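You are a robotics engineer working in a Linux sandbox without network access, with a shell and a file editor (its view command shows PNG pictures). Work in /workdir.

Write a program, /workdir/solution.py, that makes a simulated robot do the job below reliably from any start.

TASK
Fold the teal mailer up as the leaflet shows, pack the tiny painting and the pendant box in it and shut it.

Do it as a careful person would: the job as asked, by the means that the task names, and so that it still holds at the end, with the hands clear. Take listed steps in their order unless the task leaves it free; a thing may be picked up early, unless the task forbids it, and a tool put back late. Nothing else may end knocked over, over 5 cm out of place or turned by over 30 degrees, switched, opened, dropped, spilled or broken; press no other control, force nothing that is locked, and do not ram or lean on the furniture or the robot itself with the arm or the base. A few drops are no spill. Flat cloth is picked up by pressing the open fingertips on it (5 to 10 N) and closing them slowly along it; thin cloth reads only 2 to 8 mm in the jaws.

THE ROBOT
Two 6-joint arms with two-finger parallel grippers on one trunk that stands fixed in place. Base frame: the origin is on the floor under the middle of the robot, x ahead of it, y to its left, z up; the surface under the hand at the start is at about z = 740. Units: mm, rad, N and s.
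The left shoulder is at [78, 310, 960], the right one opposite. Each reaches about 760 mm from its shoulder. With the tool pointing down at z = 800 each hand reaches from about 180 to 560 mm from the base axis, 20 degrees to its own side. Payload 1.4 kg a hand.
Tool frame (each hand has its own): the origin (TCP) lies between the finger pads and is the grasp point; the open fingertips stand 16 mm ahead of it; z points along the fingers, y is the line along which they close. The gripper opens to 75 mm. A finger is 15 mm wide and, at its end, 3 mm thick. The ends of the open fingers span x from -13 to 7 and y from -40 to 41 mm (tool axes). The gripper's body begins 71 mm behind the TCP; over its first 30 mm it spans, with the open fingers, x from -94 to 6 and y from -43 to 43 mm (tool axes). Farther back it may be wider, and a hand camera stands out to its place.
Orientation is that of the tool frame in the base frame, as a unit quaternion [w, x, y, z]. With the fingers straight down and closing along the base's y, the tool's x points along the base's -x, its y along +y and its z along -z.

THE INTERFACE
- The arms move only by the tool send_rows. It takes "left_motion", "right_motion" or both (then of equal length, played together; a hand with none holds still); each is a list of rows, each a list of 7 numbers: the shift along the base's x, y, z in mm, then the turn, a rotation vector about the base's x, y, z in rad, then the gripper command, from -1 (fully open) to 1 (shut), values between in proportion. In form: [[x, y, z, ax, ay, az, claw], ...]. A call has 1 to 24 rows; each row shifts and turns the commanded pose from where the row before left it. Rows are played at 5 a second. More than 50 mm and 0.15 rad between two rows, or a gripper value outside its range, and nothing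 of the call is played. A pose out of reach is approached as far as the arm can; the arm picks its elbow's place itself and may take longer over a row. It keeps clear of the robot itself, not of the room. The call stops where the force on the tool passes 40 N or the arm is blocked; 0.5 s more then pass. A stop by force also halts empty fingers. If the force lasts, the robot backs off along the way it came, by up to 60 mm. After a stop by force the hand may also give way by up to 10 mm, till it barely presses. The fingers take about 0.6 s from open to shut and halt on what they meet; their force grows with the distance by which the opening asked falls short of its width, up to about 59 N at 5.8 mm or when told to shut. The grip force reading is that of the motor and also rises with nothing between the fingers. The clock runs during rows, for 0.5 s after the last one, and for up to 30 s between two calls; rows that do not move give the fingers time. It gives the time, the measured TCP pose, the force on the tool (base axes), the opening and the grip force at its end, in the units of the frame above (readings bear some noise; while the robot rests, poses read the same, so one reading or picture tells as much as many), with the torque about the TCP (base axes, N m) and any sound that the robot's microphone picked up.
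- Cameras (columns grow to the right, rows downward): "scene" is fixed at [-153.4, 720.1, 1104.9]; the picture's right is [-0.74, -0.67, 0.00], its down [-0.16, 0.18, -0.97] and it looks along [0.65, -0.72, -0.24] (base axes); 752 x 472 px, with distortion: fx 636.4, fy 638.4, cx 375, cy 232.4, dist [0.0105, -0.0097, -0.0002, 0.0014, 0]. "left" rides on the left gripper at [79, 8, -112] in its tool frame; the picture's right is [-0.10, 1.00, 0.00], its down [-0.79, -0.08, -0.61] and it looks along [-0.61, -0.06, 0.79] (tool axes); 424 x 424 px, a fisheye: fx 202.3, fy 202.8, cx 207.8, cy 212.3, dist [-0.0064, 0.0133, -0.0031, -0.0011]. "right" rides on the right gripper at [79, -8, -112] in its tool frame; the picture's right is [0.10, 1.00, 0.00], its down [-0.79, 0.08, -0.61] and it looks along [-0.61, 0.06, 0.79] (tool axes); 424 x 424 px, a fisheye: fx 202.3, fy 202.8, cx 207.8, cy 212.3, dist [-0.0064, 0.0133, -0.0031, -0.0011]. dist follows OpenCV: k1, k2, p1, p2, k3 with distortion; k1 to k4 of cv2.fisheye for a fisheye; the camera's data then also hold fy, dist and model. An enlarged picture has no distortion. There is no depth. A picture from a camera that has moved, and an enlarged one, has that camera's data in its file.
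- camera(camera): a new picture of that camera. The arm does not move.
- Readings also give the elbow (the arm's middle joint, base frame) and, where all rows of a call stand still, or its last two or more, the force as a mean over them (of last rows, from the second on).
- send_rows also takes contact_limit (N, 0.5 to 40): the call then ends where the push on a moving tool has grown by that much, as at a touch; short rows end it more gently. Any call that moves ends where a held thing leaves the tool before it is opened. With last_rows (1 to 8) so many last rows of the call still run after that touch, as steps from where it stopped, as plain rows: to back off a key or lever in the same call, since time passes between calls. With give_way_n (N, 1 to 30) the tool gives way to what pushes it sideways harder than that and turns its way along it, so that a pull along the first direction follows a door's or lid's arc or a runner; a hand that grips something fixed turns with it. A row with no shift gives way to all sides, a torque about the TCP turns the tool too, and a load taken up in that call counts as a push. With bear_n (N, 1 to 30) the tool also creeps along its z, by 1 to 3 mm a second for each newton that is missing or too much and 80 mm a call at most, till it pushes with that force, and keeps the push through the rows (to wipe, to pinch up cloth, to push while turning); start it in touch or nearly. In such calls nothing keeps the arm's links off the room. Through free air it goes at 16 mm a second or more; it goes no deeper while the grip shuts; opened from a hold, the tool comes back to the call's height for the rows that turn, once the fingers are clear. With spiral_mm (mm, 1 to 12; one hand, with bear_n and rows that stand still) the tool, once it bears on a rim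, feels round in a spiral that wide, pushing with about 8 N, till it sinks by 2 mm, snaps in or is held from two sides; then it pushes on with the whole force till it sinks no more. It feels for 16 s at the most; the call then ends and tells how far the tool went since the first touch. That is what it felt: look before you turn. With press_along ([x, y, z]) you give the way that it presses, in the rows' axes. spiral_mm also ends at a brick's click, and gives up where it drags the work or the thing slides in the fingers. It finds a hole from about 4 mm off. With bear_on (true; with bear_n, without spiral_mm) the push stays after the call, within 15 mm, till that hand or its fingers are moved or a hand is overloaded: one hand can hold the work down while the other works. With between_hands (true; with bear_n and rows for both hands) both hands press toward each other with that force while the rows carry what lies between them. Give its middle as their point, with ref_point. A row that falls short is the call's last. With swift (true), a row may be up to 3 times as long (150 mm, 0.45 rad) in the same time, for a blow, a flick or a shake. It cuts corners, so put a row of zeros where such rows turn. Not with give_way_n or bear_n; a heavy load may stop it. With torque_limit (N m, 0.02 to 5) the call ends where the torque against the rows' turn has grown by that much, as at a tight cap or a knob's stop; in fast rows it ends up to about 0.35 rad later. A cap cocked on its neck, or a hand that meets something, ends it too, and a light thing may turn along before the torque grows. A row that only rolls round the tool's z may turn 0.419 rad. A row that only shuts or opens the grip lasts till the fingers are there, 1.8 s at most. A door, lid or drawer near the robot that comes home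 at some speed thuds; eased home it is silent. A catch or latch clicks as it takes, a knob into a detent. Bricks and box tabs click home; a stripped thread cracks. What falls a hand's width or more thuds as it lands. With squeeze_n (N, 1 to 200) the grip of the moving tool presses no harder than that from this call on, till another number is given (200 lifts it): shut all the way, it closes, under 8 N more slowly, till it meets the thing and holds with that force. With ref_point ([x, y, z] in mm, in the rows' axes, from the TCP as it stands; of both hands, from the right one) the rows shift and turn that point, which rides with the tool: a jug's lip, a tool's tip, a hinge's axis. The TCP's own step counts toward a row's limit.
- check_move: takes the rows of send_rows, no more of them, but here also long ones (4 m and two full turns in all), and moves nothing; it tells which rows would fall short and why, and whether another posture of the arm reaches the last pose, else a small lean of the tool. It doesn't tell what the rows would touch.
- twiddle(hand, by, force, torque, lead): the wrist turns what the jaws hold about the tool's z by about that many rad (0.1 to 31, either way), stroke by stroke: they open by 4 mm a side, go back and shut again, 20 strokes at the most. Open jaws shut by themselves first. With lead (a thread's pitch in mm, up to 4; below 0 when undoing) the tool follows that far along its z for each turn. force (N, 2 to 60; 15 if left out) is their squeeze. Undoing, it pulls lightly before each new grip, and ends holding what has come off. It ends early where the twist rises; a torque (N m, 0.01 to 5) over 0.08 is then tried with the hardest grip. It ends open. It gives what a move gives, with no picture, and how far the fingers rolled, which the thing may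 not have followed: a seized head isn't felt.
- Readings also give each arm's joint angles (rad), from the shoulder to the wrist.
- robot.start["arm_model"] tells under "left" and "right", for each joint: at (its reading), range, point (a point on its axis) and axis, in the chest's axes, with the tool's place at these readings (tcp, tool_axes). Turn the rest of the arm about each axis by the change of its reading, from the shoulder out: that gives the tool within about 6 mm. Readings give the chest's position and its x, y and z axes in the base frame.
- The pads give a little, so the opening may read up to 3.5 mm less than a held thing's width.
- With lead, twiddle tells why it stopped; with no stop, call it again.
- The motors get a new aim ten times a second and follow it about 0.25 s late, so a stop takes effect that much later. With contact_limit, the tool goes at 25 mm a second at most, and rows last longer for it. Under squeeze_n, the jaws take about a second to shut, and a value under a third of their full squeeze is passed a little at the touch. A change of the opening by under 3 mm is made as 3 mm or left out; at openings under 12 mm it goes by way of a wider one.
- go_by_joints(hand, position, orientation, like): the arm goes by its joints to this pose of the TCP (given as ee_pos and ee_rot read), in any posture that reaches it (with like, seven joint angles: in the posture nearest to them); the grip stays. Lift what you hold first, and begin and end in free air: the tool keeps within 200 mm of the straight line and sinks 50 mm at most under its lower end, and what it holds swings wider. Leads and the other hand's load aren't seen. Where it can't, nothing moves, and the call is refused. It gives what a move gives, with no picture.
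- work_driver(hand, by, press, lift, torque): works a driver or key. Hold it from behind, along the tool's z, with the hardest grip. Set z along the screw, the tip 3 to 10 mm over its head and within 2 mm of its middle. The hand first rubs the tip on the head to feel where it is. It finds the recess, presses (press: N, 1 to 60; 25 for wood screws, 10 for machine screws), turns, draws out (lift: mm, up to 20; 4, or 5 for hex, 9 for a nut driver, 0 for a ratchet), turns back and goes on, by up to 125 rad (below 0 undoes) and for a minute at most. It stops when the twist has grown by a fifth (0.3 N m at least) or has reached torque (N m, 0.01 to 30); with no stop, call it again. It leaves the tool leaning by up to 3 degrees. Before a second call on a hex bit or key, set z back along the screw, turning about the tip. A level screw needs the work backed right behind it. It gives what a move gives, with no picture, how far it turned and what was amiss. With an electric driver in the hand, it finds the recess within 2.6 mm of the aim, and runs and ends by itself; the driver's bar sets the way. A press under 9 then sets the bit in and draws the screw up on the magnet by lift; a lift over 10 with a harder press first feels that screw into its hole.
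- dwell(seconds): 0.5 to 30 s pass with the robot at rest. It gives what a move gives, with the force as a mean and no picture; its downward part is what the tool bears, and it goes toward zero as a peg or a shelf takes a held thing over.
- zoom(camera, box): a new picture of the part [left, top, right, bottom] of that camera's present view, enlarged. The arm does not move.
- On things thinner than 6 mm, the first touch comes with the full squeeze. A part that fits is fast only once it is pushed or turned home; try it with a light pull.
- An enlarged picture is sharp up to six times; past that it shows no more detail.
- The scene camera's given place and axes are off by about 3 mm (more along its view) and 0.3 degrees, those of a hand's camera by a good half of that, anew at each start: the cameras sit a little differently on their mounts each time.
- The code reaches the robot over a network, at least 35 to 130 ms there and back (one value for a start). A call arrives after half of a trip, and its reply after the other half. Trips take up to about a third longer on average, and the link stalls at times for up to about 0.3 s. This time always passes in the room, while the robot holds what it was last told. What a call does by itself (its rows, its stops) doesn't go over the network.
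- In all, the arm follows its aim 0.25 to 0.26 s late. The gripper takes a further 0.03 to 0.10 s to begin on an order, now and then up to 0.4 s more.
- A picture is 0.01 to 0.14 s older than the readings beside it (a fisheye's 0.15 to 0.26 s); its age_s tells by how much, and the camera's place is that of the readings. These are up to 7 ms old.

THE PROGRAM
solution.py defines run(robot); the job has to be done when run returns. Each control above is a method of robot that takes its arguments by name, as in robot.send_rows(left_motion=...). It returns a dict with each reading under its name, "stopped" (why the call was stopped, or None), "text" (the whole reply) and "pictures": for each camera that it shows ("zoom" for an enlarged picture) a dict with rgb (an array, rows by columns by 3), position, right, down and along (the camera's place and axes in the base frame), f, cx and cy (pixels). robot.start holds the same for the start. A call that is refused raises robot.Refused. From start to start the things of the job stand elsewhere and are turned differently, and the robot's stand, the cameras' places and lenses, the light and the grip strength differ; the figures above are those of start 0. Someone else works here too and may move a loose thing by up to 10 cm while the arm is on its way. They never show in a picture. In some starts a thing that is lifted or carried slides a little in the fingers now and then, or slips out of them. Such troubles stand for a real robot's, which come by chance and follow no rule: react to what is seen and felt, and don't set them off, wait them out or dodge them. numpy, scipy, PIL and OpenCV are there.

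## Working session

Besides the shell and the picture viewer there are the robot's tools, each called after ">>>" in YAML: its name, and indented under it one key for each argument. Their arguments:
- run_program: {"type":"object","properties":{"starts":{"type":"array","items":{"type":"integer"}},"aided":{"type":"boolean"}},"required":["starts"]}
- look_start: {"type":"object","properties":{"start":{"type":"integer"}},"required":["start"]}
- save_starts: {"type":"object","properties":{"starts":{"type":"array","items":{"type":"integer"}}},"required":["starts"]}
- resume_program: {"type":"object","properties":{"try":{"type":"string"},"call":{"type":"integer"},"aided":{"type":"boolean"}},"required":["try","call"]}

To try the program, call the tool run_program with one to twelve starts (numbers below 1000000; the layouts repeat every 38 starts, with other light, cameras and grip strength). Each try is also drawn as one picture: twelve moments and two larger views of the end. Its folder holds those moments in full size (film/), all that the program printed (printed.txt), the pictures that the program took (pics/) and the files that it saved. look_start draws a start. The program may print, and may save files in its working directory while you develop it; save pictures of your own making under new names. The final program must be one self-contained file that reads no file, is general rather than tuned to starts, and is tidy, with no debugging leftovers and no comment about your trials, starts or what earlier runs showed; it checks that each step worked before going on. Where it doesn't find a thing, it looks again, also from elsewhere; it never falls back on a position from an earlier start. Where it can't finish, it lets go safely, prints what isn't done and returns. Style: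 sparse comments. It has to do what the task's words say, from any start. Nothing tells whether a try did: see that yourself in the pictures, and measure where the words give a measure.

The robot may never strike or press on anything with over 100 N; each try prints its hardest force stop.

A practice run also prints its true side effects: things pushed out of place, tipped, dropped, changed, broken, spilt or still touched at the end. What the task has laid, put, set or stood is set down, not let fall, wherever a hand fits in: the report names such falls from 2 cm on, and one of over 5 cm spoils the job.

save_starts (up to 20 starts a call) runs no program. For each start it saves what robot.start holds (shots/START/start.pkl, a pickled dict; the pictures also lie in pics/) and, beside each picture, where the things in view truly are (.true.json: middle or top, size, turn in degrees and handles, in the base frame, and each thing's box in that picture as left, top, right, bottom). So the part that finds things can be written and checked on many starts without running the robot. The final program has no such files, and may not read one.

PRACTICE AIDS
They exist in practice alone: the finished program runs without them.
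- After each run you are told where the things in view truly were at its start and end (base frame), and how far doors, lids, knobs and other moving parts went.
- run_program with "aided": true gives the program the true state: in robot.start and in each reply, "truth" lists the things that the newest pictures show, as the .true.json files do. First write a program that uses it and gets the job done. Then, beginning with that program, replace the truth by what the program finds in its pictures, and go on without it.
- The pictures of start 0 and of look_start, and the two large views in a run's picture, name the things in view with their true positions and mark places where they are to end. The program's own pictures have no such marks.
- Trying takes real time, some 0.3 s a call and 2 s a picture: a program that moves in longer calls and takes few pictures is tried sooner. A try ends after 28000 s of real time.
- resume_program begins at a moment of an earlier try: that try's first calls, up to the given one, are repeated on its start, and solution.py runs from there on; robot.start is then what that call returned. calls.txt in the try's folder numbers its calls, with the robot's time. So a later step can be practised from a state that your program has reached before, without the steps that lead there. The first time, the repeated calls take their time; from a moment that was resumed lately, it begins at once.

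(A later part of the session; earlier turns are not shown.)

>>> run_program:
  starts: [93,104,108,109,110,111,113,114,115,116,117,118]
  aided: true

```text
start 93: the program ran to its end; ended at 901 s after 644 calls; force stops 0; side effects: none; picture: runs/091_start93/film.png
truly, at the start (base frame, mm): teal mailer middle [474.0, 10.0, 741.0], turned 104.0 degrees; tiny painting middle [431.0, 354.0, 748.0], turned -124.0 degrees; teal mailer inside top [470.0, 9.0, 743.0], turned 104.0 degrees; pendant box middle [442.0, -279.0, 749.0], turned -39.0 degrees; teal mailer left lid wing middle [336.0, -125.0, 741.0], turned to 0.0 degrees (shut 90.0, open 0.0); teal mailer lid middle [313.0, -29.0, 741.0], turned to -0.0 degrees (shut 90.0, open 0.0); teal mailer right back ear middle [369.0, 96.0, 741.0], turned to 0.0 degrees (shut 90.0, open 0.0); teal mailer right inner wall middle [431.0, 188.0, 741.0], turned to 0.0 degrees (shut 90.0, open 0.0); teal mailer right wall top middle [439.0, 157.0, 741.0], turned to 0.0 degrees (shut 90.0, open 0.0); teal mailer tuck flap middle [238.0, -48.0, 741.0], turned to -0.0 degrees (shut 90.0, open 0.0); teal mailer right outer wall middle [446.0, 125.0, 741.0], turned to -0.0 degrees (shut 90.0, open 0.0); teal mailer left back ear middle [420.0, -115.0, 741.0], turned to 0.0 degrees (shut 90.0, open 0.0); teal mailer back wall middle [393.0, -10.0, 741.0], turned to -0.0 degrees (shut 90.0, open 0.0); teal mailer right lid wing middle [290.0, 67.0, 741.0], turned to 0.0 degrees (shut 90.0, open 0.0); teal mailer right front ear middle [528.0, 135.0, 741.0], turned to -0.0 degrees (shut 90.0, open 0.0); teal mailer left outer wall middle [502.0, -105.0, 741.0], turned to -0.0 degrees (shut 90.0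, open 0.0)
truly, at the end (base frame, mm): teal mailer middle [425.0, 11.0, 741.0], turned -89.0 degrees; teal mailer left wall top middle [424.0, 96.0, 801.0], turned to 89.6 degrees (shut 90.0, open 0.0); teal mailer left outer wall middle [424.0, 99.0, 771.0], turned to 89.5 degrees (shut 90.0, open 0.0); teal mailer right wall top middle [426.0, -75.0, 801.0], turned to 90.4 degrees (shut 90.0, open 0.0); teal mailer left lid wing middle [425.0, 88.0, 777.0], turned to 88.9 degrees (shut 90.0, open 0.0); teal mailer left inner wall middle [424.0, 92.0, 772.0], turned to 89.8 degrees (shut 90.0, open 0.0); teal mailer right outer wall middle [426.0, -78.0, 771.0], turned to 89.5 degrees (shut 90.0, open 0.0); teal mailer right inner wall middle [426.0, -71.0, 771.0], turned to 89.0 degrees (shut 90.0, open 0.0); teal mailer right lid wing middle [426.0, -67.0, 777.0], turned to 88.9 degrees (shut 90.0, open 0.0); teal mailer lid middle [425.0, 11.0, 798.0], turned to 91.5 degrees (shut 90.0, open 0.0); teal mailer front wall middle [370.0, 10.0, 771.0], turned to 89.3 degrees (shut 90.0, open 0.0); teal mailer tuck flap middle [373.0, 10.0, 770.0], turned to 88.1 degrees (shut 90.0, open 0.0); teal mailer back wall middle [478.0, 11.0, 771.0], turned to 91.1 degrees (shut 90.0, open 0.0); leaflet middle [752.0, 92.0, 873.0], turned -75.0 degrees
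truly, parts that move: teal mailer left lid wing turns from 90 (shut) to 0 (open) degrees: 0 at the start, -0.4 to 104.6 on the way, 88.9 at the end; teal mailer lid turns from 90 (shut) to 0 (open) degrees: -0 at the start, -15.2 to 91.5 on the way, 91.5 at the end; teal mailer right back ear turns from 90 (shut) to 0 (open) degrees: 0 at the start, -5.1 to 131 on the way, 89.5 at the end; teal mailer right inner wall turns from 90 (shut) to 0 (open) degrees: 0 at the start, 0 to 109 on the way, 89 at the end; teal mailer right wall top turns from 90 (shut) to 0 (open) degrees: 0 at the start, 0 to 99 on the way, 90.4 at the end; teal mailer tuck flap turns from 90 (shut) to 0 (open) degrees: -0 at the start, -2 to 119.3 on the way, 88.1 at the end; teal mailer right outer wall turns from 90 (shut) to 0 (open) degrees: -0 at the start, -0 to 90.4 on the way, 89.5 at the end; teal mailer left back ear turns from 90 (shut) to 0 (open) degrees: 0 at the start, -5.1 to 133.1 on the way, 89.5 at the end

start 104: the program ran to its end; ended at 911 s after 637 calls; force stops 0; side effects: none; picture: runs/091_start104/film.png
truly, at the start (base frame, mm): teal mailer middle [279.0, -185.0, 741.0], turned -59.0 degrees; tiny painting middle [272.0, 170.0, 748.0], turned 117.0 degrees; teal mailer inside top [282.0, -183.0, 743.0], turned -59.0 degrees; pendant box middle [352.0, -479.0, 749.0], turned -45.0 degrees; teal mailer right front ear middle [265.0, -321.0, 741.0], turned to -0.0 degrees (shut 90.0, open 0.0); teal mailer right outer wall middle [340.0, -286.0, 741.0], turned to -0.0 degrees (shut 90.0, open 0.0); teal mailer right wall top middle [357.0, -314.0, 741.0], turned to 0.0 degrees (shut 90.0, open 0.0); teal mailer right inner wall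 middle [374.0, -342.0, 741.0], turned to 0.0 degrees (shut 90.0, open 0.0); teal mailer front wall middle [208.0, -229.0, 741.0], turned to 0.0 degrees (shut 90.0, open 0.0); teal mailer right back ear middle [406.0, -235.0, 741.0], turned to 0.0 degrees (shut 90.0, open 0.0); teal mailer back wall middle [350.0, -142.0, 741.0], turned to -0.0 degrees (shut 90.0, open 0.0); teal mailer left front ear middle [152.0, -135.0, 741.0], turned to -0.0 degrees (shut 90.0, open 0.0); teal mailer left outer wall middle [217.0, -85.0, 741.0], turned to -0.0 degrees (shut 90.0, open 0.0); teal mailer right lid wing middle [472.0, -183.0, 741.0], turned to 0.0 degrees (shut 90.0, open 0.0); teal mailer lid middle [420.0, -99.0, 741.0], turned to -0.0 degrees (shut 90.0, open 0.0); teal mailer left wall top middle [200.0, -57.0, 741.0], turned to 0.0 degrees (shut 90.0, open 0.0)
truly, at the end (base frame, mm): teal mailer middle [424.0, 5.0, 741.0], turned -98.0 degrees; teal mailer left wall top middle [436.0, 89.0, 801.0], turned to 87.1 degrees (shut 90.0, open 0.0); teal mailer right wall top middle [412.0, -80.0, 801.0], turned to 88.6 degrees (shut 90.0, open 0.0); teal mailer left outer wall middle [436.0, 92.0, 771.0], turned to 89.5 degrees (shut 90.0, open 0.0); teal mailer left inner wall middle [435.0, 85.0, 772.0], turned to 92.2 degrees (shut 90.0, open 0.0); teal mailer left lid wing middle [436.0, 81.0, 777.0], turned to 88.9 degrees (shut 90.0, open 0.0); teal mailer right outer wall middle [411.0, -83.0, 771.0], turned to 89.5 degrees (shut 90.0, open 0.0); teal mailer right inner wall middle [412.0, -76.0, 772.0], turned to 90.8 degrees (shut 90.0, open 0.0); teal mailer right lid wing middle [414.0, -72.0, 777.0], turned to 88.9 degrees (shut 90.0, open 0.0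); teal mailer lid middle [424.0, 5.0, 798.0], turned to 91.5 degrees (shut 90.0, open 0.0); teal mailer front wall middle [370.0, 12.0, 771.0], turned to 89.3 degrees (shut 90.0, open 0.0); teal mailer tuck flap middle [373.0, 12.0, 770.0], turned to 88.1 degrees (shut 90.0, open 0.0); teal mailer back wall middle [477.0, -3.0, 771.0], turned to 91.0 degrees (shut 90.0, open 0.0)
truly, parts that move: teal mailer right front ear turns from 90 (shut) to 0 (open) degrees: -0 at the start, -4 to 139.5 on the way, 89.5 at the end; teal mailer right outer wall turns from 90 (shut) to 0 (open) degrees: -0 at the start, -0 to 90.4 on the way, 89.5 at the end; teal mailer right wall top turns from 90 (shut) to 0 (open) degrees: 0 at the start, 0 to 98.7 on the way, 88.6 at the end; teal mailer right inner wall turns from 90 (shut) to 0 (open) degrees: 0 at the start, 0 to 112.3 on the way, 90.8 at the end; teal mailer front wall turns from 90 (shut) to 0 (open) degrees: 0 at the start, 0 to 136.6 on the way, 89.3 at the end; teal mailer right back ear turns from 90 (shut) to 0 (open) degrees: 0 at the start, -6.8 to 140.2 on the way, 89.5 at the end; teal mailer back wall turns from 90 (shut) to 0 (open) degrees: -0 at the start, -0 to 138.1 on the way, 91 at the end; teal mailer left front ear turns from 90 (shut) to 0 (open) degrees: -0 at the start, -4 to 141 on the way, 89.5 at the end

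start 108: the program ran to its end; ended at 978 s after 691 calls; force stops 0; side effects: none; picture: runs/091_start108/film.png
truly, at the start (base frame, mm): teal mailer middle [384.0, 7.0, 741.0], turned 67.0 degrees; tiny painting middle [325.0, 269.0, 748.0], turned 104.0 degrees; teal mailer inside top [380.0, 9.0, 743.0], turned 67.0 degrees; pendant box middle [545.0, -235.0, 749.0], turned 37.0 degrees; teal mailer lid middle [232.0, 72.0, 741.0], turned to -0.0 degrees (shut 90.0, open 0.0); teal mailer right lid wing middle [270.0, 163.0, 741.0], turned to 0.0 degrees (shut 90.0, open 0.0); teal mailer back wall middle [307.0, 40.0, 741.0], turned to -0.0 degrees (shut 90.0, open 0.0); teal mailer tuck flap middle [160.0, 102.0, 741.0], turned to -0.0 degrees (shut 90.0, open 0.0); teal mailer right back ear middle [351.0, 139.0, 741.0], turned to 0.0 degrees (shut 90.0, open 0.0); teal mailer left lid wing middle [193.0, -19.0, 741.0], turned to 0.0 degrees (shut 90.0, open 0.0); teal mailer left back ear middle [266.0, -61.0, 741.0], turned to 0.0 degrees (shut 90.0, open 0.0); teal mailer right outer wall middle [430.0, 116.0, 741.0], turned to -0.0 degrees (shut 90.0, open 0.0); teal mailer right wall top middle [443.0, 146.0, 741.0], turned to 0.0 degrees (shut 90.0, open 0.0); teal mailer left outer wall middle [338.0, -101.0, 741.0], turned to -0.0 degrees (shut 90.0, open 0.0); teal mailer right inner wall middle [456.0, 176.0, 741.0], turned to 0.0 degrees (shut 90.0, open 0.0); teal mailer front wall middle [461.0, -25.0, 741.0], turned to 0.0 degrees (shut 90.0, open 0.0)
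truly, at the end (base frame, mm): teal mailer middle [436.0, 3.0, 741.0], turned -96.0 degrees; teal mailer left wall top middle [445.0, 88.0, 801.0], turned to 90.0 degrees (shut 90.0, open 0.0); teal mailer right wall top middle [427.0, -82.0, 800.0], turned to 90.7 degrees (shut 90.0, open 0.0); teal mailer left outer wall middle [445.0, 91.0, 771.0], turned to 89.5 degrees (shut 90.0, open 0.0); teal mailer left inner wall middle [444.0, 84.0, 772.0], turned to 89.3 degrees (shut 90.0, open 0.0); teal mailer left lid wing middle [445.0, 80.0, 777.0], turned to 88.9 degrees (shut 90.0, open 0.0); teal mailer right outer wall middle [426.0, -85.0, 771.0], turned to 89.5 degrees (shut 90.0, open 0.0); teal mailer right inner wall middle [427.0, -78.0, 771.0], turned to 89.0 degrees (shut 90.0, open 0.0); teal mailer right lid wing middle [429.0, -74.0, 777.0], turned to 88.6 degrees (shut 90.0, open 0.0); teal mailer lid middle [436.0, 3.0, 798.0], turned to 91.5 degrees (shut 90.0, open 0.0); teal mailer front wall middle [382.0, 9.0, 771.0], turned to 89.3 degrees (shut 90.0, open 0.0); teal mailer tuck flap middle [385.0, 8.0, 770.0], turned to 88.1 degrees (shut 90.0, open 0.0); teal mailer back wall middle [489.0, -3.0, 771.0], turned to 91.0 degrees (shut 90.0, open 0.0)
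truly, parts that move: teal mailer lid turns from 90 (shut) to 0 (open) degrees: -0 at the start, -18.9 to 91.5 on the way, 91.5 at the end; teal mailer right lid wing turns from 90 (shut) to 0 (open) degrees: 0 at the start, -0.1 to 104.3 on the way, 88.6 at the end; teal mailer back wall turns from 90 (shut) to 0 (open) degrees: -0 at the start, -0 to 138.2 on the way, 91 at the end; teal mailer tuck flap turns from 90 (shut) to 0 (open) degrees: -0 at the start, -1 to 116.6 on the way, 88.1 at the end; teal mailer right back ear turns from 90 (shut) to 0 (open) degrees: 0 at the start, -7 to 140.9 on the way, 89.5 at the end; teal mailer left lid wing turns from 90 (shut) to 0 (open) degrees: 0 at the start, -0.8 to 102.1 on the way, 88.9 at the end; teal mailer left back ear turns from 90 (shut) to 0 (open) degrees: 0 at the start, -7 to 137.1 on the way, 89.5 at the end; teal mailer right outer wall turns from 90 (shut) to 0 (open) degrees: -0 at the start, -0 to 90.4 on the way, 89.5 at the end

start 109: the program ran to its end; ended at 914 s after 623 calls; force stops 0; side effects: none; picture: runs/091_start109/film.png
truly, at the start (base frame, mm): teal mailer middle [449.0, 62.0, 741.0], turned -178.0 degrees; tiny painting middle [385.0, 452.0, 748.0], turned -5.0 degrees; teal mailer inside top [449.0, 58.0, 743.0], turned -178.0 degrees; pendant box middle [509.0, -282.0, 749.0], turned 80.0 degrees; teal mailer right lid wing middle [355.0, -107.0, 741.0], turned to 0.0 degrees (shut 90.0, open 0.0); teal mailer right back ear middle [343.0, -23.0, 741.0], turned to 0.0 degrees (shut 90.0, open 0.0); teal mailer right front ear middle [338.0, 141.0, 741.0], turned to -0.0 degrees (shut 90.0, open 0.0); teal mailer lid middle [454.0, -103.0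, 741.0], turned to -0.0 degrees (shut 90.0, open 0.0); teal mailer front wall middle [447.0, 145.0, 741.0], turned to 0.0 degrees (shut 90.0, open 0.0); teal mailer back wall middle [451.0, -22.0, 741.0], turned to -0.0 degrees (shut 90.0, open 0.0); teal mailer right wall top middle [298.0, 58.0, 741.0], turned to -0.0 degrees (shut 90.0, open 0.0); teal mailer right outer wall middle [331.0, 59.0, 741.0], turned to -0.0 degrees (shut 90.0, open 0.0); teal mailer tuck flap middle [456.0, -181.0, 741.0], turned to -0.0 degrees (shut 90.0, open 0.0); teal mailer right inner wall middle [266.0, 57.0, 741.0], turned to -0.0 degrees (shut 90.0, open 0.0); teal mailer left lid wing middle [552.0, -101.0, 741.0], turned to 0.0 degrees (shut 90.0, open 0.0); teal mailer left front ear middle [555.0, 147.0, 741.0], turned to -0.0 degrees (shut 90.0, open 0.0)
truly, at the end (base frame, mm): teal mailer middle [430.0, 5.0, 741.0], turned -91.0 degrees; teal mailer left wall top middle [430.0, 90.0, 800.0], turned to 94.1 degrees (shut 90.0, open 0.0); teal mailer right wall top middle [429.0, -80.0, 800.0], turned to 92.7 degrees (shut 90.0, open 0.0); teal mailer left outer wall middle [430.0, 94.0, 771.0], turned to 89.6 degrees (shut 90.0, open 0.0); teal mailer right outer wall middle [429.0, -83.0, 771.0], turned to 89.5 degrees (shut 90.0, open 0.0); teal mailer left lid wing middle [431.0, 83.0, 777.0], turned to 88.9 degrees (shut 90.0, open 0.0); teal mailer left inner wall middle [430.0, 87.0, 771.0], turned to 85.2 degrees (shut 90.0, open 0.0); teal mailer right inner wall middle [429.0, -76.0, 771.0], turned to 86.6 degrees (shut 90.0, open 0.0); teal mailer lid middle [430.0, 5.0, 798.0], turned to 91.5 degrees (shut 90.0, open 0.0); teal mailer front wall middle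 [375.0, 6.0, 771.0], turned to 89.3 degrees (shut 90.0, open 0.0); teal mailer tuck flap middle [378.0, 6.0, 770.0], turned to 88.1 degrees (shut 90.0, open 0.0); teal mailer back wall middle [483.0, 5.0, 771.0], turned to 91.1 degrees (shut 90.0, open 0.0)
truly, parts that move: teal mailer right lid wing turns from 90 (shut) to 0 (open) degrees: 0 at the start, 0 to 102.6 on the way, 88.9 at the end; teal mailer right back ear turns from 90 (shut) to 0 (open) degrees: 0 at the start, -8.2 to 133.1 on the way, 89.5 at the end; teal mailer right front ear turns from 90 (shut) to 0 (open) degrees: -0 at the start, -2.8 to 142 on the way, 89.5 at the end; teal mailer lid turns from 90 (shut) to 0 (open) degrees: -0 at the start, -18.6 to 91.5 on the way, 91.5 at the end; teal mailer front wall turns from 90 (shut) to 0 (open) degrees: 0 at the start, 0 to 135.9 on the way, 89.3 at the end; teal mailer back wall turns from 90 (shut) to 0 (open) degrees: -0 at the start, -0 to 138.8 on the way, 91.1 at the end; teal mailer right wall top turns from 90 (shut) to 0 (open) degrees: -0 at the start, -0 to 98.3 on the way, 92.7 at the end; teal mailer right outer wall turns from 90 (shut) to 0 (open) degrees: -0 at the start, -0 to 90.4 on the way, 89.5 at the end

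start 110: the program ran to its end; ended at 923 s after 630 calls; force stops 0; side effects: none; picture: runs/091_start110/film.png
truly, at the start (base frame, mm): teal mailer middle [401.0, 75.0, 741.0], turned -55.0 degrees; tiny painting middle [531.0, 350.0, 748.0], turned 144.0 degrees; teal mailer inside top [404.0, 77.0, 743.0], turned -55.0 degrees; pendant box middle [407.0, -345.0, 749.0], turned -87.0 degrees; teal mailer left outer wall middle [333.0, 172.0, 741.0], turned to -0.0 degrees (shut 90.0, open 0.0); teal mailer left front ear middle [271.0, 117.0, 741.0], turned to -0.0 degrees (shut 90.0, open 0.0); teal mailer left wall top middle [315.0, 199.0, 741.0], turned to 0.0 degrees (shut 90.0, open 0.0); teal mailer left inner wall middle [296.0, 225.0, 741.0], turned to 0.0 degrees (shut 90.0, open 0.0); teal mailer left back ear middle [406.0, 211.0, 741.0], turned to 0.0 degrees (shut 90.0, open 0.0); teal mailer front wall middle [333.0, 27.0, 741.0], turned to 0.0 degrees (shut 90.0, open 0.0); teal mailer right front ear middle [396.0, -61.0, 741.0], turned to -0.0 degrees (shut 90.0, open 0.0); teal mailer back wall middle [469.0, 123.0, 741.0], turned to -0.0 degrees (shut 90.0, open 0.0); teal mailer left lid wing middle [481.0, 251.0, 741.0], turned to 0.0 degrees (shut 90.0, open 0.0); teal mailer right outer wall middle [468.0, -22.0, 741.0], turned to -0.0 degrees (shut 90.0, open 0.0); teal mailer lid middle [537.0, 169.0, 741.0], turned to -0.0 degrees (shut 90.0, open 0.0); teal mailer right wall top middle [487.0, -49.0, 741.0], turned to 0.0 degrees (shut 90.0, open 0.0)
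truly, at the end (base frame, mm): teal mailer middle [427.0, 4.0, 741.0], turned -95.0 degrees; teal mailer left wall top middle [434.0, 89.0, 801.0], turned to 87.4 degrees (shut 90.0, open 0.0); teal mailer right wall top middle [420.0, -81.0, 801.0], turned to 88.7 degrees (shut 90.0, open 0.0); teal mailer left outer wall middle [434.0, 92.0, 771.0], turned to 89.5 degrees (shut 90.0, open 0.0); teal mailer right outer wall middle [419.0, -84.0, 771.0], turned to 89.5 degrees (shut 90.0, open 0.0); teal mailer left inner wall middle [433.0, 85.0, 772.0], turned to 91.9 degrees (shut 90.0, open 0.0); teal mailer right inner wall middle [420.0, -77.0, 772.0], turned to 90.6 degrees (shut 90.0, open 0.0); teal mailer right lid wing middle [421.0, -73.0, 777.0], turned to 88.9 degrees (shut 90.0, open 0.0); teal mailer lid middle [427.0, 4.0, 798.0], turned to 91.5 degrees (shut 90.0, open 0.0); teal mailer front wall middle [372.0, 8.0, 771.0], turned to 89.3 degrees (shut 90.0, open 0.0); teal mailer tuck flap middle [376.0, 8.0, 770.0], turned to 88.1 degrees (shut 90.0, open 0.0); teal mailer back wall middle [480.0, -1.0, 771.0], turned to 91.0 degrees (shut 90.0, open 0.0); leaflet middle [762.0, -88.0, 873.0], turned -86.0 degrees
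truly, parts that move: teal mailer left outer wall turns from 90 (shut) to 0 (open) degrees: -0 at the start, -0 to 90.4 on the way, 89.5 at the end; teal mailer left front ear turns from 90 (shut) to 0 (open) degrees: -0 at the start, -3 to 141.6 on the way, 89.5 at the end; teal mailer left wall top turns from 90 (shut) to 0 (open) degrees: 0 at the start, 0 to 98.1 on the way, 87.4 at the end; teal mailer left inner wall turns from 90 (shut) to 0 (open) degrees: 0 at the start, 0 to 108.4 on the way, 91.9 at the end; teal mailer left back ear turns from 90 (shut) to 0 (open) degrees: 0 at the start, -7.8 to 130.8 on the way, 89.5 at the end; teal mailer front wall turns from 90 (shut) to 0 (open) degrees: 0 at the start, 0 to 136.1 on the way, 89.3 at the end; teal mailer right front ear turns from 90 (shut) to 0 (open) degrees: -0 at the start, -3 to 140.2 on the way, 89.5 at the end; teal mailer back wall turns from 90 (shut) to 0 (open) degrees: -0 at the start, -0 to 138.6 on the way, 91 at the end

start 111: the program ran to its end; ended at 967 s after 645 calls; force stops 0; side effects: none; picture: runs/091_start111/film.png
truly, at the start (base frame, mm): teal mailer middle [433.0, -98.0, 741.0], turned -98.0 degrees; tiny painting middle [570.0, 281.0, 748.0], turned -144.0 degrees; teal mailer inside top [437.0, -98.0, 743.0], turned -98.0 degrees; pendant box middle [600.0, -347.0, 749.0], turned 155.0 degrees; teal mailer right inner wall middle [407.0, -279.0, 741.0], turned to 0.0 degrees (shut 90.0, open 0.0); teal mailer right wall top middle [412.0, -247.0, 741.0], turned to 0.0 degrees (shut 90.0, open 0.0); teal mailer right outer wall middle [416.0, -214.0, 741.0], turned to -0.0 degrees (shut 90.0, open 0.0); teal mailer right front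 ear middle [336.0, -193.0, 741.0], turned to -0.0 degrees (shut 90.0, open 0.0); teal mailer right back ear middle [499.0, -217.0, 741.0], turned to 0.0 degrees (shut 90.0, open 0.0)
truly, at the end (base frame, mm): teal mailer middle [434.0, -5.0, 741.0], turned -90.0 degrees; teal mailer right wall top middle [435.0, -90.0, 800.0], turned to 92.7 degrees (shut 90.0, open 0.0); teal mailer left wall top middle [433.0, 81.0, 800.0], turned to 91.5 degrees (shut 90.0, open 0.0); teal mailer right outer wall middle [435.0, -93.0, 771.0], turned to 89.5 degrees (shut 90.0, open 0.0); teal mailer right lid wing middle [436.0, -82.0, 777.0], turned to 88.9 degrees (shut 90.0, open 0.0); teal mailer right inner wall middle [435.0, -86.0, 771.0], turned to 86.6 degrees (shut 90.0, open 0.0); teal mailer left outer wall middle [433.0, 84.0, 771.0], turned to 89.5 degrees (shut 90.0, open 0.0); teal mailer left lid wing middle [434.0, 73.0, 777.0], turned to 88.7 degrees (shut 90.0, open 0.0); teal mailer left inner wall middle [433.0, 77.0, 771.0], turned to 88.0 degrees (shut 90.0, open 0.0); teal mailer lid middle [435.0, -5.0, 798.0], turned to 91.5 degrees (shut 90.0, open 0.0); teal mailer front wall middle [380.0, -5.0, 771.0], turned to 89.3 degrees (shut 90.0, open 0.0); teal mailer tuck flap middle [383.0, -5.0, 770.0], turned to 88.1 degrees (shut 90.0, open 0.0); teal mailer back wall middle [488.0, -4.0, 771.0], turned to 91.0 degrees (shut 90.0, open 0.0)
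truly, parts that move: teal mailer right inner wall turns from 90 (shut) to 0 (open) degrees: 0 at the start, 0 to 109.2 on the way, 86.6 at the end; teal mailer right wall top turns from 90 (shut) to 0 (open) degrees: 0 at the start, 0 to 99.4 on the way, 92.7 at the end; teal mailer right outer wall turns from 90 (shut) to 0 (open) degrees: -0 at the start, -0 to 90.4 on the way, 89.5 at the end; teal mailer right front ear turns from 90 (shut) to 0 (open) degrees: -0 at the start, -3.7 to 144.8 on the way, 89.5 at the end; teal mailer right back ear turns from 90 (shut) to 0 (open) degrees: 0 at the start, -8 to 136.2 on the way, 89.5 at the end; teal mailer front wall turns from 90 (shut) to 0 (open) degrees: 0 at the start, 0 to 136.5 on the way, 89.3 at the end; teal mailer right lid wing turns from 90 (shut) to 0 (open) degrees: 0 at the start, -0.1 to 100.8 on the way, 88.9 at the end; teal mailer left inner wall turns from 90 (shut) to 0 (open) degrees: 0 at the start, 0 to 109.1 on the way, 88 at the end

start 113: the program ran to its end; ended at 913 s after 634 calls; force stops 0; side effects: none; picture: runs/091_start113/film.png
truly, at the start (base frame, mm): teal mailer middle [443.0, -59.0, 741.0], turned 130.0 degrees; tiny painting middle [454.0, 265.0, 748.0], turned 173.0 degrees; teal mailer inside top [440.0, -62.0, 743.0], turned 130.0 degrees; pendant box middle [532.0, -321.0, 749.0], turned -149.0 degrees; teal mailer right inner wall middle [326.0, 82.0, 741.0], turned to 0.0 degrees (shut 90.0, open 0.0); teal mailer right wall top middle [347.0, 57.0, 741.0], turned to 0.0 degrees (shut 90.0, open 0.0); teal mailer right outer wall middle [368.0, 31.0, 741.0], turned to -0.0 degrees (shut 90.0, open 0.0); teal mailer right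 back ear middle [310.0, -28.0, 741.0], turned to 0.0 degrees (shut 90.0, open 0.0); teal mailer right front ear middle [437.0, 77.0, 741.0], turned to -0.0 degrees (shut 90.0, open 0.0); teal mailer right lid wing middle [252.0, -89.0, 741.0], turned to 0.0 degrees (shut 90.0, open 0.0); teal mailer back wall middle [379.0, -113.0, 741.0], turned to -0.0 degrees (shut 90.0, open 0.0); teal mailer front wall middle [507.0, -6.0, 741.0], turned to 0.0 degrees (shut 90.0, open 0.0); teal mailer lid middle [316.0, -165.0, 741.0], turned to -0.0 degrees (shut 90.0, open 0.0); teal mailer tuck flap middle [255.0, -215.0, 741.0], turned to -0.0 degrees (shut 90.0, open 0.0); teal mailer left back ear middle [449.0, -196.0, 741.0], turned to 0.0 degrees (shut 90.0, open 0.0); teal mailer left outer wall middle [518.0, -150.0, 741.0], turned to -0.0 degrees (shut 90.0, open 0.0)
truly, at the end (base frame, mm): teal mailer middle [422.0, -2.0, 741.0], turned -89.0 degrees; teal mailer left wall top middle [420.0, 83.0, 801.0], turned to 88.9 degrees (shut 90.0, open 0.0); teal mailer right wall top middle [424.0, -87.0, 801.0], turned to 87.7 degrees (shut 90.0, open 0.0); teal mailer left outer wall middle [420.0, 87.0, 771.0], turned to 89.5 degrees (shut 90.0, open 0.0); teal mailer right outer wall middle [424.0, -90.0, 771.0], turned to 89.5 degrees (shut 90.0, open 0.0); teal mailer left inner wall middle [420.0, 80.0, 772.0], turned to 90.6 degrees (shut 90.0, open 0.0); teal mailer left lid wing middle [421.0, 76.0, 777.0], turned to 88.8 degrees (shut 90.0, open 0.0); teal mailer right inner wall middle [424.0, -83.0, 772.0], turned to 91.6 degrees (shut 90.0, open 0.0); teal mailer lid middle [422.0, -2.0, 798.0], turned to 91.5 degrees (shut 90.0, open 0.0); teal mailer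 front wall middle [367.0, -3.0, 771.0], turned to 89.4 degrees (shut 90.0, open 0.0); teal mailer tuck flap middle [370.0, -3.0, 770.0], turned to 88.1 degrees (shut 90.0, open 0.0); teal mailer back wall middle [475.0, -1.0, 771.0], turned to 91.1 degrees (shut 90.0, open 0.0)
truly, parts that move: teal mailer right inner wall turns from 90 (shut) to 0 (open) degrees: 0 at the start, 0 to 111.3 on the way, 91.6 at the end; teal mailer right wall top turns from 90 (shut) to 0 (open) degrees: 0 at the start, 0 to 99 on the way, 87.7 at the end; teal mailer right outer wall turns from 90 (shut) to 0 (open) degrees: -0 at the start, -0 to 90.4 on the way, 89.5 at the end; teal mailer right back ear turns from 90 (shut) to 0 (open) degrees: 0 at the start, -5 to 136.8 on the way, 89.5 at the end; teal mailer right front ear turns from 90 (shut) to 0 (open) degrees: -0 at the start, -4.9 to 140.8 on the way, 89.5 at the end; teal mailer right lid wing turns from 90 (shut) to 0 (open) degrees: 0 at the start, 0 to 103.6 on the way, 88.9 at the end; teal mailer back wall turns from 90 (shut) to 0 (open) degrees: -0 at the start, -0 to 137.2 on the way, 91.1 at the end; teal mailer front wall turns from 90 (shut) to 0 (open) degrees: 0 at the start, 0 to 137.1 on the way, 89.4 at the end

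start 114: the program ran to its end; ended at 901 s after 637 calls; force stops 0; side effects: none; picture: runs/091_start114/film.png
truly, at the start (base frame, mm): teal mailer middle [428.0, -40.0, 741.0], turned -107.0 degrees; tiny painting middle [702.0, 85.0, 748.0], turned -174.0 degrees; teal mailer inside top [432.0, -41.0, 743.0], turned -107.0 degrees; pendant box middle [518.0, -297.0, 749.0], turned 158.0 degrees; teal mailer right inner wall middle [374.0, -215.0, 741.0], turned to 0.0 degrees (shut 90.0, open 0.0); teal mailer right wall top middle [383.0, -184.0, 741.0], turned to 0.0 degrees (shut 90.0, open 0.0); teal mailer left inner wall middle [483.0, 135.0, 741.0], turned to 0.0 degrees (shut 90.0, open 0.0); teal mailer right outer wall middle [393.0, -153.0, 741.0], turned to -0.0 degrees (shut 90.0, open 0.0); teal mailer right front ear middle [317.0, -119.0, 741.0], turned to -0.0 degrees (shut 90.0, open 0.0)
truly, at the end (base frame, mm): teal mailer middle [426.0, 3.0, 741.0], turned -89.0 degrees; teal mailer left wall top middle [425.0, 88.0, 801.0], turned to 89.6 degrees (shut 90.0, open 0.0); teal mailer right wall top middle [427.0, -82.0, 801.0], turned to 88.6 degrees (shut 90.0, open 0.0); teal mailer left outer wall middle [425.0, 91.0, 771.0], turned to 89.5 degrees (shut 90.0, open 0.0); teal mailer left lid wing middle [427.0, 80.0, 777.0], turned to 88.9 degrees (shut 90.0, open 0.0); teal mailer left inner wall middle [425.0, 84.0, 772.0], turned to 89.8 degrees (shut 90.0, open 0.0); teal mailer right outer wall middle [427.0, -86.0, 771.0], turned to 89.5 degrees (shut 90.0, open 0.0); teal mailer right inner wall middle [427.0, -79.0, 772.0], turned to 90.7 degrees (shut 90.0, open 0.0); teal mailer right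 lid wing middle [428.0, -75.0, 777.0], turned to 88.9 degrees (shut 90.0, open 0.0); teal mailer lid middle [427.0, 3.0, 798.0], turned to 91.5 degrees (shut 90.0, open 0.0); teal mailer front wall middle [372.0, 2.0, 771.0], turned to 89.3 degrees (shut 90.0, open 0.0); teal mailer tuck flap middle [375.0, 2.0, 770.0], turned to 88.1 degrees (shut 90.0, open 0.0); teal mailer back wall middle [480.0, 3.0, 771.0], turned to 91.1 degrees (shut 90.0, open 0.0)
truly, parts that move: teal mailer right inner wall turns from 90 (shut) to 0 (open) degrees: 0 at the start, 0 to 108.1 on the way, 90.7 at the end; teal mailer right wall top turns from 90 (shut) to 0 (open) degrees: 0 at the start, 0 to 99.1 on the way, 88.6 at the end; teal mailer left inner wall turns from 90 (shut) to 0 (open) degrees: 0 at the start, 0 to 106.9 on the way, 89.8 at the end; teal mailer right outer wall turns from 90 (shut) to 0 (open) degrees: -0 at the start, -0 to 90.4 on the way, 89.5 at the end; teal mailer right front ear turns from 90 (shut) to 0 (open) degrees: -0 at the start, -5.5 to 137.1 on the way, 89.5 at the end; teal mailer right back ear turns from 90 (shut) to 0 (open) degrees: 0 at the start, -1 to 136.8 on the way, 89.5 at the end; teal mailer left front ear turns from 90 (shut) to 0 (open) degrees: -0 at the start, -5.5 to 137.9 on the way, 89.5 at the end; teal mailer right lid wing turns from 90 (shut) to 0 (open) degrees: 0 at the start, 0 to 103.6 on the way, 88.9 at the end

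start 115: the program ran to its end; ended at 909 s after 623 calls; force stops 0; side effects: none; picture: runs/091_start115/film.png
truly, at the start (base frame, mm): teal mailer middle [438.0, 67.0, 741.0], turned -141.0 degrees; tiny painting middle [340.0, 260.0, 748.0], turned -179.0 degrees; teal mailer inside top [441.0, 64.0, 743.0], turned -141.0 degrees; pendant box middle [445.0, -257.0, 749.0], turned 166.0 degrees; teal mailer front wall middle [385.0, 132.0, 741.0], turned to 0.0 degrees (shut 90.0, open 0.0); teal mailer left front ear middle [470.0, 200.0, 741.0], turned to -0.0 degrees (shut 90.0, open 0.0); teal mailer right front ear middle [302.0, 62.0, 741.0], turned to -0.0 degrees (shut 90.0, open 0.0); teal mailer left outer wall middle [529.0, 142.0, 741.0], turned to -0.0 degrees (shut 90.0, open 0.0); teal mailer right outer wall middle [347.0, -7.0, 741.0], turned to -0.0 degrees (shut 90.0, open 0.0); teal mailer left wall top middle [555.0, 163.0, 741.0], turned to 0.0 degrees (shut 90.0, open 0.0); teal mailer right wall top middle [321.0, -28.0, 741.0], turned to 0.0 degrees (shut 90.0, open 0.0); teal mailer left inner wall middle [580.0, 184.0, 741.0], turned to 0.0 degrees (shut 90.0, open 0.0); teal mailer back wall middle [491.0, 3.0, 741.0], turned to -0.0 degrees (shut 90.0, open 0.0); teal mailer right inner wall middle [297.0, -49.0, 741.0], turned to 0.0 degrees (shut 90.0, open 0.0); teal mailer left back ear middle [574.0, 73.0, 741.0], turned to 0.0 degrees (shut 90.0, open 0.0); teal mailer right back ear middle [406.0, -65.0, 741.0], turned to 0.0 degrees (shut 90.0, open 0.0)
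truly, at the end (base frame, mm): teal mailer middle [432.0, 4.0, 741.0], turned -88.0 degrees; teal mailer left wall top middle [430.0, 89.0, 801.0], turned to 89.5 degrees (shut 90.0, open 0.0); teal mailer right wall top middle [435.0, -81.0, 801.0], turned to 88.3 degrees (shut 90.0, open 0.0); teal mailer left outer wall middle [430.0, 92.0, 771.0], turned to 89.5 degrees (shut 90.0, open 0.0); teal mailer left lid wing middle [431.0, 81.0, 777.0], turned to 88.9 degrees (shut 90.0, open 0.0); teal mailer left inner wall middle [430.0, 85.0, 772.0], turned to 89.8 degrees (shut 90.0, open 0.0); teal mailer right outer wall middle [435.0, -85.0, 771.0], turned to 89.5 degrees (shut 90.0, open 0.0); teal mailer right inner wall middle [435.0, -78.0, 772.0], turned to 91.0 degrees (shut 90.0, open 0.0); teal mailer right lid wing middle [436.0, -74.0, 777.0], turned to 88.9 degrees (shut 90.0, open 0.0); teal mailer lid middle [433.0, 4.0, 798.0], turned to 91.5 degrees (shut 90.0, open 0.0); teal mailer front wall middle [378.0, 2.0, 771.0], turned to 89.3 degrees (shut 90.0, open 0.0); teal mailer back wall middle [486.0, 5.0, 771.0], turned to 91.1 degrees (shut 90.0, open 0.0)
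truly, parts that move: teal mailer front wall turns from 90 (shut) to 0 (open) degrees: 0 at the start, 0 to 136.3 on the way, 89.3 at the end; teal mailer left front ear turns from 90 (shut) to 0 (open) degrees: -0 at the start, -3.3 to 138.8 on the way, 89.5 at the end; teal mailer right front ear turns from 90 (shut) to 0 (open) degrees: -0 at the start, -3.3 to 142.9 on the way, 89.5 at the end; teal mailer left outer wall turns from 90 (shut) to 0 (open) degrees: -0 at the start, -0 to 90.4 on the way, 89.5 at the end; teal mailer right outer wall turns from 90 (shut) to 0 (open) degrees: -0 at the start, -0 to 90.4 on the way, 89.5 at the end; teal mailer left wall top turns from 90 (shut) to 0 (open) degrees: 0 at the start, 0 to 98.3 on the way, 89.5 at the end; teal mailer right wall top turns from 90 (shut) to 0 (open) degrees: 0 at the start, 0 to 99.4 on the way, 88.3 at the end; teal mailer left inner wall turns from 90 (shut) to 0 (open) degrees: 0 at the start, 0 to 109.3 on the way, 89.8 at the end

start 116: the program ran to its end; ended at 967 s after 645 calls; force stops 0; side effects: none; picture: runs/091_start116/film.png
truly, at the start (base frame, mm): teal mailer middle [420.0, 5.0, 741.0], turned -67.0 degrees; tiny painting middle [626.0, 262.0, 748.0], turned 44.0 degrees; teal mailer inside top [423.0, 7.0, 743.0], turned -67.0 degrees; pendant box middle [632.0, -289.0, 749.0], turned -134.0 degrees; teal mailer left inner wall middle [349.0, 174.0, 741.0], turned to 0.0 degrees (shut 90.0, open 0.0); teal mailer left wall top middle [361.0, 144.0, 741.0], turned to 0.0 degrees (shut 90.0, open 0.0); teal mailer right front ear middle [386.0, -127.0, 741.0], turned to -0.0 degrees (shut 90.0, open 0.0)
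truly, at the end (base frame, mm): teal mailer middle [427.0, 4.0, 741.0], turned -93.0 degrees; teal mailer right wall top middle [422.0, -81.0, 801.0], turned to 90.1 degrees (shut 90.0, open 0.0); teal mailer left wall top middle [431.0, 89.0, 800.0], turned to 92.4 degrees (shut 90.0, open 0.0); teal mailer left front ear middle [401.0, 91.0, 770.0], turned to 89.5 degrees (shut 90.0, open 0.0); teal mailer right outer wall middle [422.0, -84.0, 771.0], turned to 89.5 degrees (shut 90.0, open 0.0); teal mailer left outer wall middle [432.0, 93.0, 771.0], turned to 89.5 degrees (shut 90.0, open 0.0); teal mailer right inner wall middle [422.0, -77.0, 772.0], turned to 89.2 degrees (shut 90.0, open 0.0); teal mailer right lid wing middle [423.0, -73.0, 777.0], turned to 88.9 degrees (shut 90.0, open 0.0); teal mailer left lid wing middle [432.0, 81.0, 777.0], turned to 88.9 degrees (shut 90.0, open 0.0); teal mailer left inner wall middle [431.0, 86.0, 771.0], turned to 86.9 degrees (shut 90.0, open 0.0); teal mailer lid middle [427.0, 4.0, 798.0], turned to 91.5 degrees (shut 90.0, open 0.0); teal mailer front wall middle [373.0, 7.0, 771.0], turned to 89.3 degrees (shut 90.0, open 0.0); teal mailer tuck flap middle [376.0, 7.0, 770.0], turned to 88.1 degrees (shut 90.0, open 0.0); teal mailer back wall middle [480.0, 1.0, 771.0], turned to 91.0 degrees (shut 90.0, open 0.0)
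truly, parts that move: teal mailer left inner wall turns from 90 (shut) to 0 (open) degrees: 0 at the start, 0 to 109.7 on the way, 86.9 at the end; teal mailer left wall top turns from 90 (shut) to 0 (open) degrees: 0 at the start, 0 to 99.3 on the way, 92.4 at the end; teal mailer right front ear turns from 90 (shut) to 0 (open) degrees: -0 at the start, -4.8 to 142.2 on the way, 89.5 at the end; teal mailer right inner wall turns from 90 (shut) to 0 (open) degrees: 0 at the start, 0 to 109.5 on the way, 89.2 at the end; teal mailer left back ear turns from 90 (shut) to 0 (open) degrees: 0 at the start, -4.5 to 131.7 on the way, 89.5 at the end; teal mailer left outer wall turns from 90 (shut) to 0 (open) degrees: -0 at the start, -0 to 90.4 on the way, 89.5 at the end; teal mailer right wall top turns from 90 (shut) to 0 (open) degrees: 0 at the start, 0 to 98.2 on the way, 90.1 at the end; teal mailer left lid wing turns from 90 (shut) to 0 (open) degrees: 0 at the start, -0.1 to 100.9 on the way, 88.9 at the end

start 117: the program ran to its end; ended at 902 s after 623 calls; force stops 0; side effects: none; picture: runs/091_start117/film.png
truly, at the start (base frame, mm): teal mailer middle [418.0, -116.0, 741.0], turned -83.0 degrees; tiny painting middle [629.0, 156.0, 748.0], turned 89.0 degrees; teal mailer inside top [422.0, -115.0, 743.0], turned -83.0 degrees; pendant box middle [468.0, -449.0, 749.0], turned 163.0 degrees; teal mailer right inner wall middle [439.0, -298.0, 741.0], turned to 0.0 degrees (shut 90.0, open 0.0); teal mailer right front ear middle [349.0, -233.0, 741.0], turned to -0.0 degrees (shut 90.0, open 0.0); teal mailer right wall top middle [436.0, -266.0, 741.0], turned to 0.0 degrees (shut 90.0, open 0.0); teal mailer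 left inner wall middle [397.0, 66.0, 741.0], turned to 0.0 degrees (shut 90.0, open 0.0); teal mailer right outer wall middle [432.0, -233.0, 741.0], turned to -0.0 degrees (shut 90.0, open 0.0); teal mailer left wall top middle [401.0, 34.0, 741.0], turned to 0.0 degrees (shut 90.0, open 0.0)
truly, at the end (base frame, mm): teal mailer middle [425.0, 5.0, 741.0], turned -96.0 degrees; teal mailer left wall top middle [433.0, 90.0, 801.0], turned to 88.0 degrees (shut 90.0, open 0.0); teal mailer right wall top middle [417.0, -80.0, 801.0], turned to 89.8 degrees (shut 90.0, open 0.0); teal mailer left outer wall middle [434.0, 93.0, 771.0], turned to 89.5 degrees (shut 90.0, open 0.0); teal mailer left inner wall middle [433.0, 86.0, 772.0], turned to 91.3 degrees (shut 90.0, open 0.0); teal mailer left lid wing middle [434.0, 82.0, 777.0], turned to 88.9 degrees (shut 90.0, open 0.0); teal mailer right outer wall middle [417.0, -83.0, 771.0], turned to 89.5 degrees (shut 90.0, open 0.0); teal mailer right inner wall middle [417.0, -76.0, 772.0], turned to 89.8 degrees (shut 90.0, open 0.0); teal mailer right lid wing middle [419.0, -73.0, 777.0], turned to 88.7 degrees (shut 90.0, open 0.0); teal mailer lid middle [426.0, 5.0, 798.0], turned to 91.5 degrees (shut 90.0, open 0.0); teal mailer front wall middle [371.0, 10.0, 771.0], turned to 89.3 degrees (shut 90.0, open 0.0); teal mailer tuck flap middle [374.0, 10.0, 770.0], turned to 88.1 degrees (shut 90.0, open 0.0); teal mailer back wall middle [478.0, 0.0, 771.0], turned to 91.0 degrees (shut 90.0, open 0.0); leaflet middle [802.0, -222.0, 873.0], turned -97.0 degrees
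truly, parts that move: teal mailer right inner wall turns from 90 (shut) to 0 (open) degrees: 0 at the start, 0 to 106.8 on the way, 89.8 at the end; teal mailer right front ear turns from 90 (shut) to 0 (open) degrees: -0 at the start, -5.5 to 140.8 on the way, 89.5 at the end; teal mailer right wall top turns from 90 (shut) to 0 (open) degrees: 0 at the start, 0 to 99.1 on the way, 89.8 at the end; teal mailer left inner wall turns from 90 (shut) to 0 (open) degrees: 0 at the start, 0 to 111.1 on the way, 91.3 at the end; teal mailer right outer wall turns from 90 (shut) to 0 (open) degrees: -0 at the start, -0 to 90.4 on the way, 89.5 at the end; teal mailer left wall top turns from 90 (shut) to 0 (open) degrees: 0 at the start, 0 to 99.4 on the way, 88 at the end; teal mailer right back ear turns from 90 (shut) to 0 (open) degrees: 0 at the start, -7.2 to 143.3 on the way, 89.5 at the end; teal mailer front wall turns from 90 (shut) to 0 (open) degrees: 0 at the start, 0 to 137.5 on the way, 89.3 at the end

start 118: the program ran to its end; ended at 984 s after 738 calls; force stops 0; side effects: none; picture: runs/091_start118/film.png
truly, at the start (base frame, mm): teal mailer middle [418.0, -22.0, 741.0], turned 141.0 degrees; tiny painting middle [344.0, 207.0, 748.0], turned 21.0 degrees; teal mailer inside top [415.0, -25.0, 743.0], turned 141.0 degrees; pendant box middle [411.0, -436.0, 749.0], turned -134.0 degrees; teal mailer lid middle [313.0, -150.0, 741.0], turned to -0.0 degrees (shut 90.0, open 0.0); teal mailer tuck flap middle [264.0, -210.0, 741.0], turned to -0.0 degrees (shut 90.0, open 0.0); teal mailer right lid wing middle [237.0, -88.0, 741.0], turned to 0.0 degrees (shut 90.0, open 0.0); teal mailer back wall middle [365.0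, -87.0, 741.0], turned to -0.0 degrees (shut 90.0, open 0.0); teal mailer left lid wing middle [389.0, -213.0, 741.0], turned to 0.0 degrees (shut 90.0, open 0.0); teal mailer right back ear middle [282.0, -17.0, 741.0], turned to 0.0 degrees (shut 90.0, open 0.0); teal mailer left back ear middle [450.0, -154.0, 741.0], turned to 0.0 degrees (shut 90.0, open 0.0); teal mailer right outer wall middle [327.0, 53.0, 741.0], turned to -0.0 degrees (shut 90.0, open 0.0); teal mailer left outer wall middle [509.0, -97.0, 741.0], turned to -0.0 degrees (shut 90.0, open 0.0); teal mailer right wall top middle [301.0, 74.0, 741.0], turned to 0.0 degrees (shut 90.0, open 0.0); teal mailer left wall top middle [535.0, -118.0, 741.0], turned to 0.0 degrees (shut 90.0, open 0.0); teal mailer right inner wall middle [276.0, 94.0, 741.0], turned to 0.0 degrees (shut 90.0, open 0.0)
truly, at the end (base frame, mm): teal mailer middle [434.0, 5.0, 741.0], turned -88.0 degrees; teal mailer left wall top middle [430.0, 90.0, 801.0], turned to 89.2 degrees (shut 90.0, open 0.0); teal mailer right wall top middle [437.0, -80.0, 801.0], turned to 89.0 degrees (shut 90.0, open 0.0); teal mailer left outer wall middle [430.0, 94.0, 771.0], turned to 89.5 degrees (shut 90.0, open 0.0); teal mailer left inner wall middle [431.0, 87.0, 772.0], turned to 90.2 degrees (shut 90.0, open 0.0); teal mailer left lid wing middle [432.0, 83.0, 777.0], turned to 88.8 degrees (shut 90.0, open 0.0); teal mailer right outer wall middle [437.0, -83.0, 771.0], turned to 89.5 degrees (shut 90.0, open 0.0); teal mailer right inner wall middle [437.0, -76.0, 772.0], turned to 90.3 degrees (shut 90.0, open 0.0); teal mailer lid middle [434.0, 5.0, 798.0], turned to 91.5 degrees (shut 90.0, open 0.0); teal mailer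 front wall middle [380.0, 3.0, 771.0], turned to 89.4 degrees (shut 90.0, open 0.0); teal mailer tuck flap middle [383.0, 3.0, 770.0], turned to 88.1 degrees (shut 90.0, open 0.0); teal mailer back wall middle [487.0, 7.0, 771.0], turned to 91.1 degrees (shut 90.0, open 0.0); leaflet middle [715.0, -198.0, 873.0], turned -106.0 degrees
truly, parts that move: teal mailer lid turns from 90 (shut) to 0 (open) degrees: -0 at the start, -16.8 to 91.5 on the way, 91.5 at the end; teal mailer tuck flap turns from 90 (shut) to 0 (open) degrees: -0 at the start, -2.1 to 124.4 on the way, 88.1 at the end; teal mailer right lid wing turns from 90 (shut) to 0 (open) degrees: 0 at the start, 0 to 102.7 on the way, 88.9 at the end; teal mailer back wall turns from 90 (shut) to 0 (open) degrees: -0 at the start, -0 to 137 on the way, 91.1 at the end; teal mailer left lid wing turns from 90 (shut) to 0 (open) degrees: 0 at the start, -0.6 to 102.9 on the way, 88.8 at the end; teal mailer right back ear turns from 90 (shut) to 0 (open) degrees: 0 at the start, -4.5 to 140.8 on the way, 89.5 at the end; teal mailer left back ear turns from 90 (shut) to 0 (open) degrees: 0 at the start, -4.5 to 138.9 on the way, 89.5 at the end; teal mailer right outer wall turns from 90 (shut) to 0 (open) degrees: -0 at the start, -0 to 90.4 on the way, 89.5 at the end
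Trouble with shutting the lid: the tuck missed the inside of the front wall.
```

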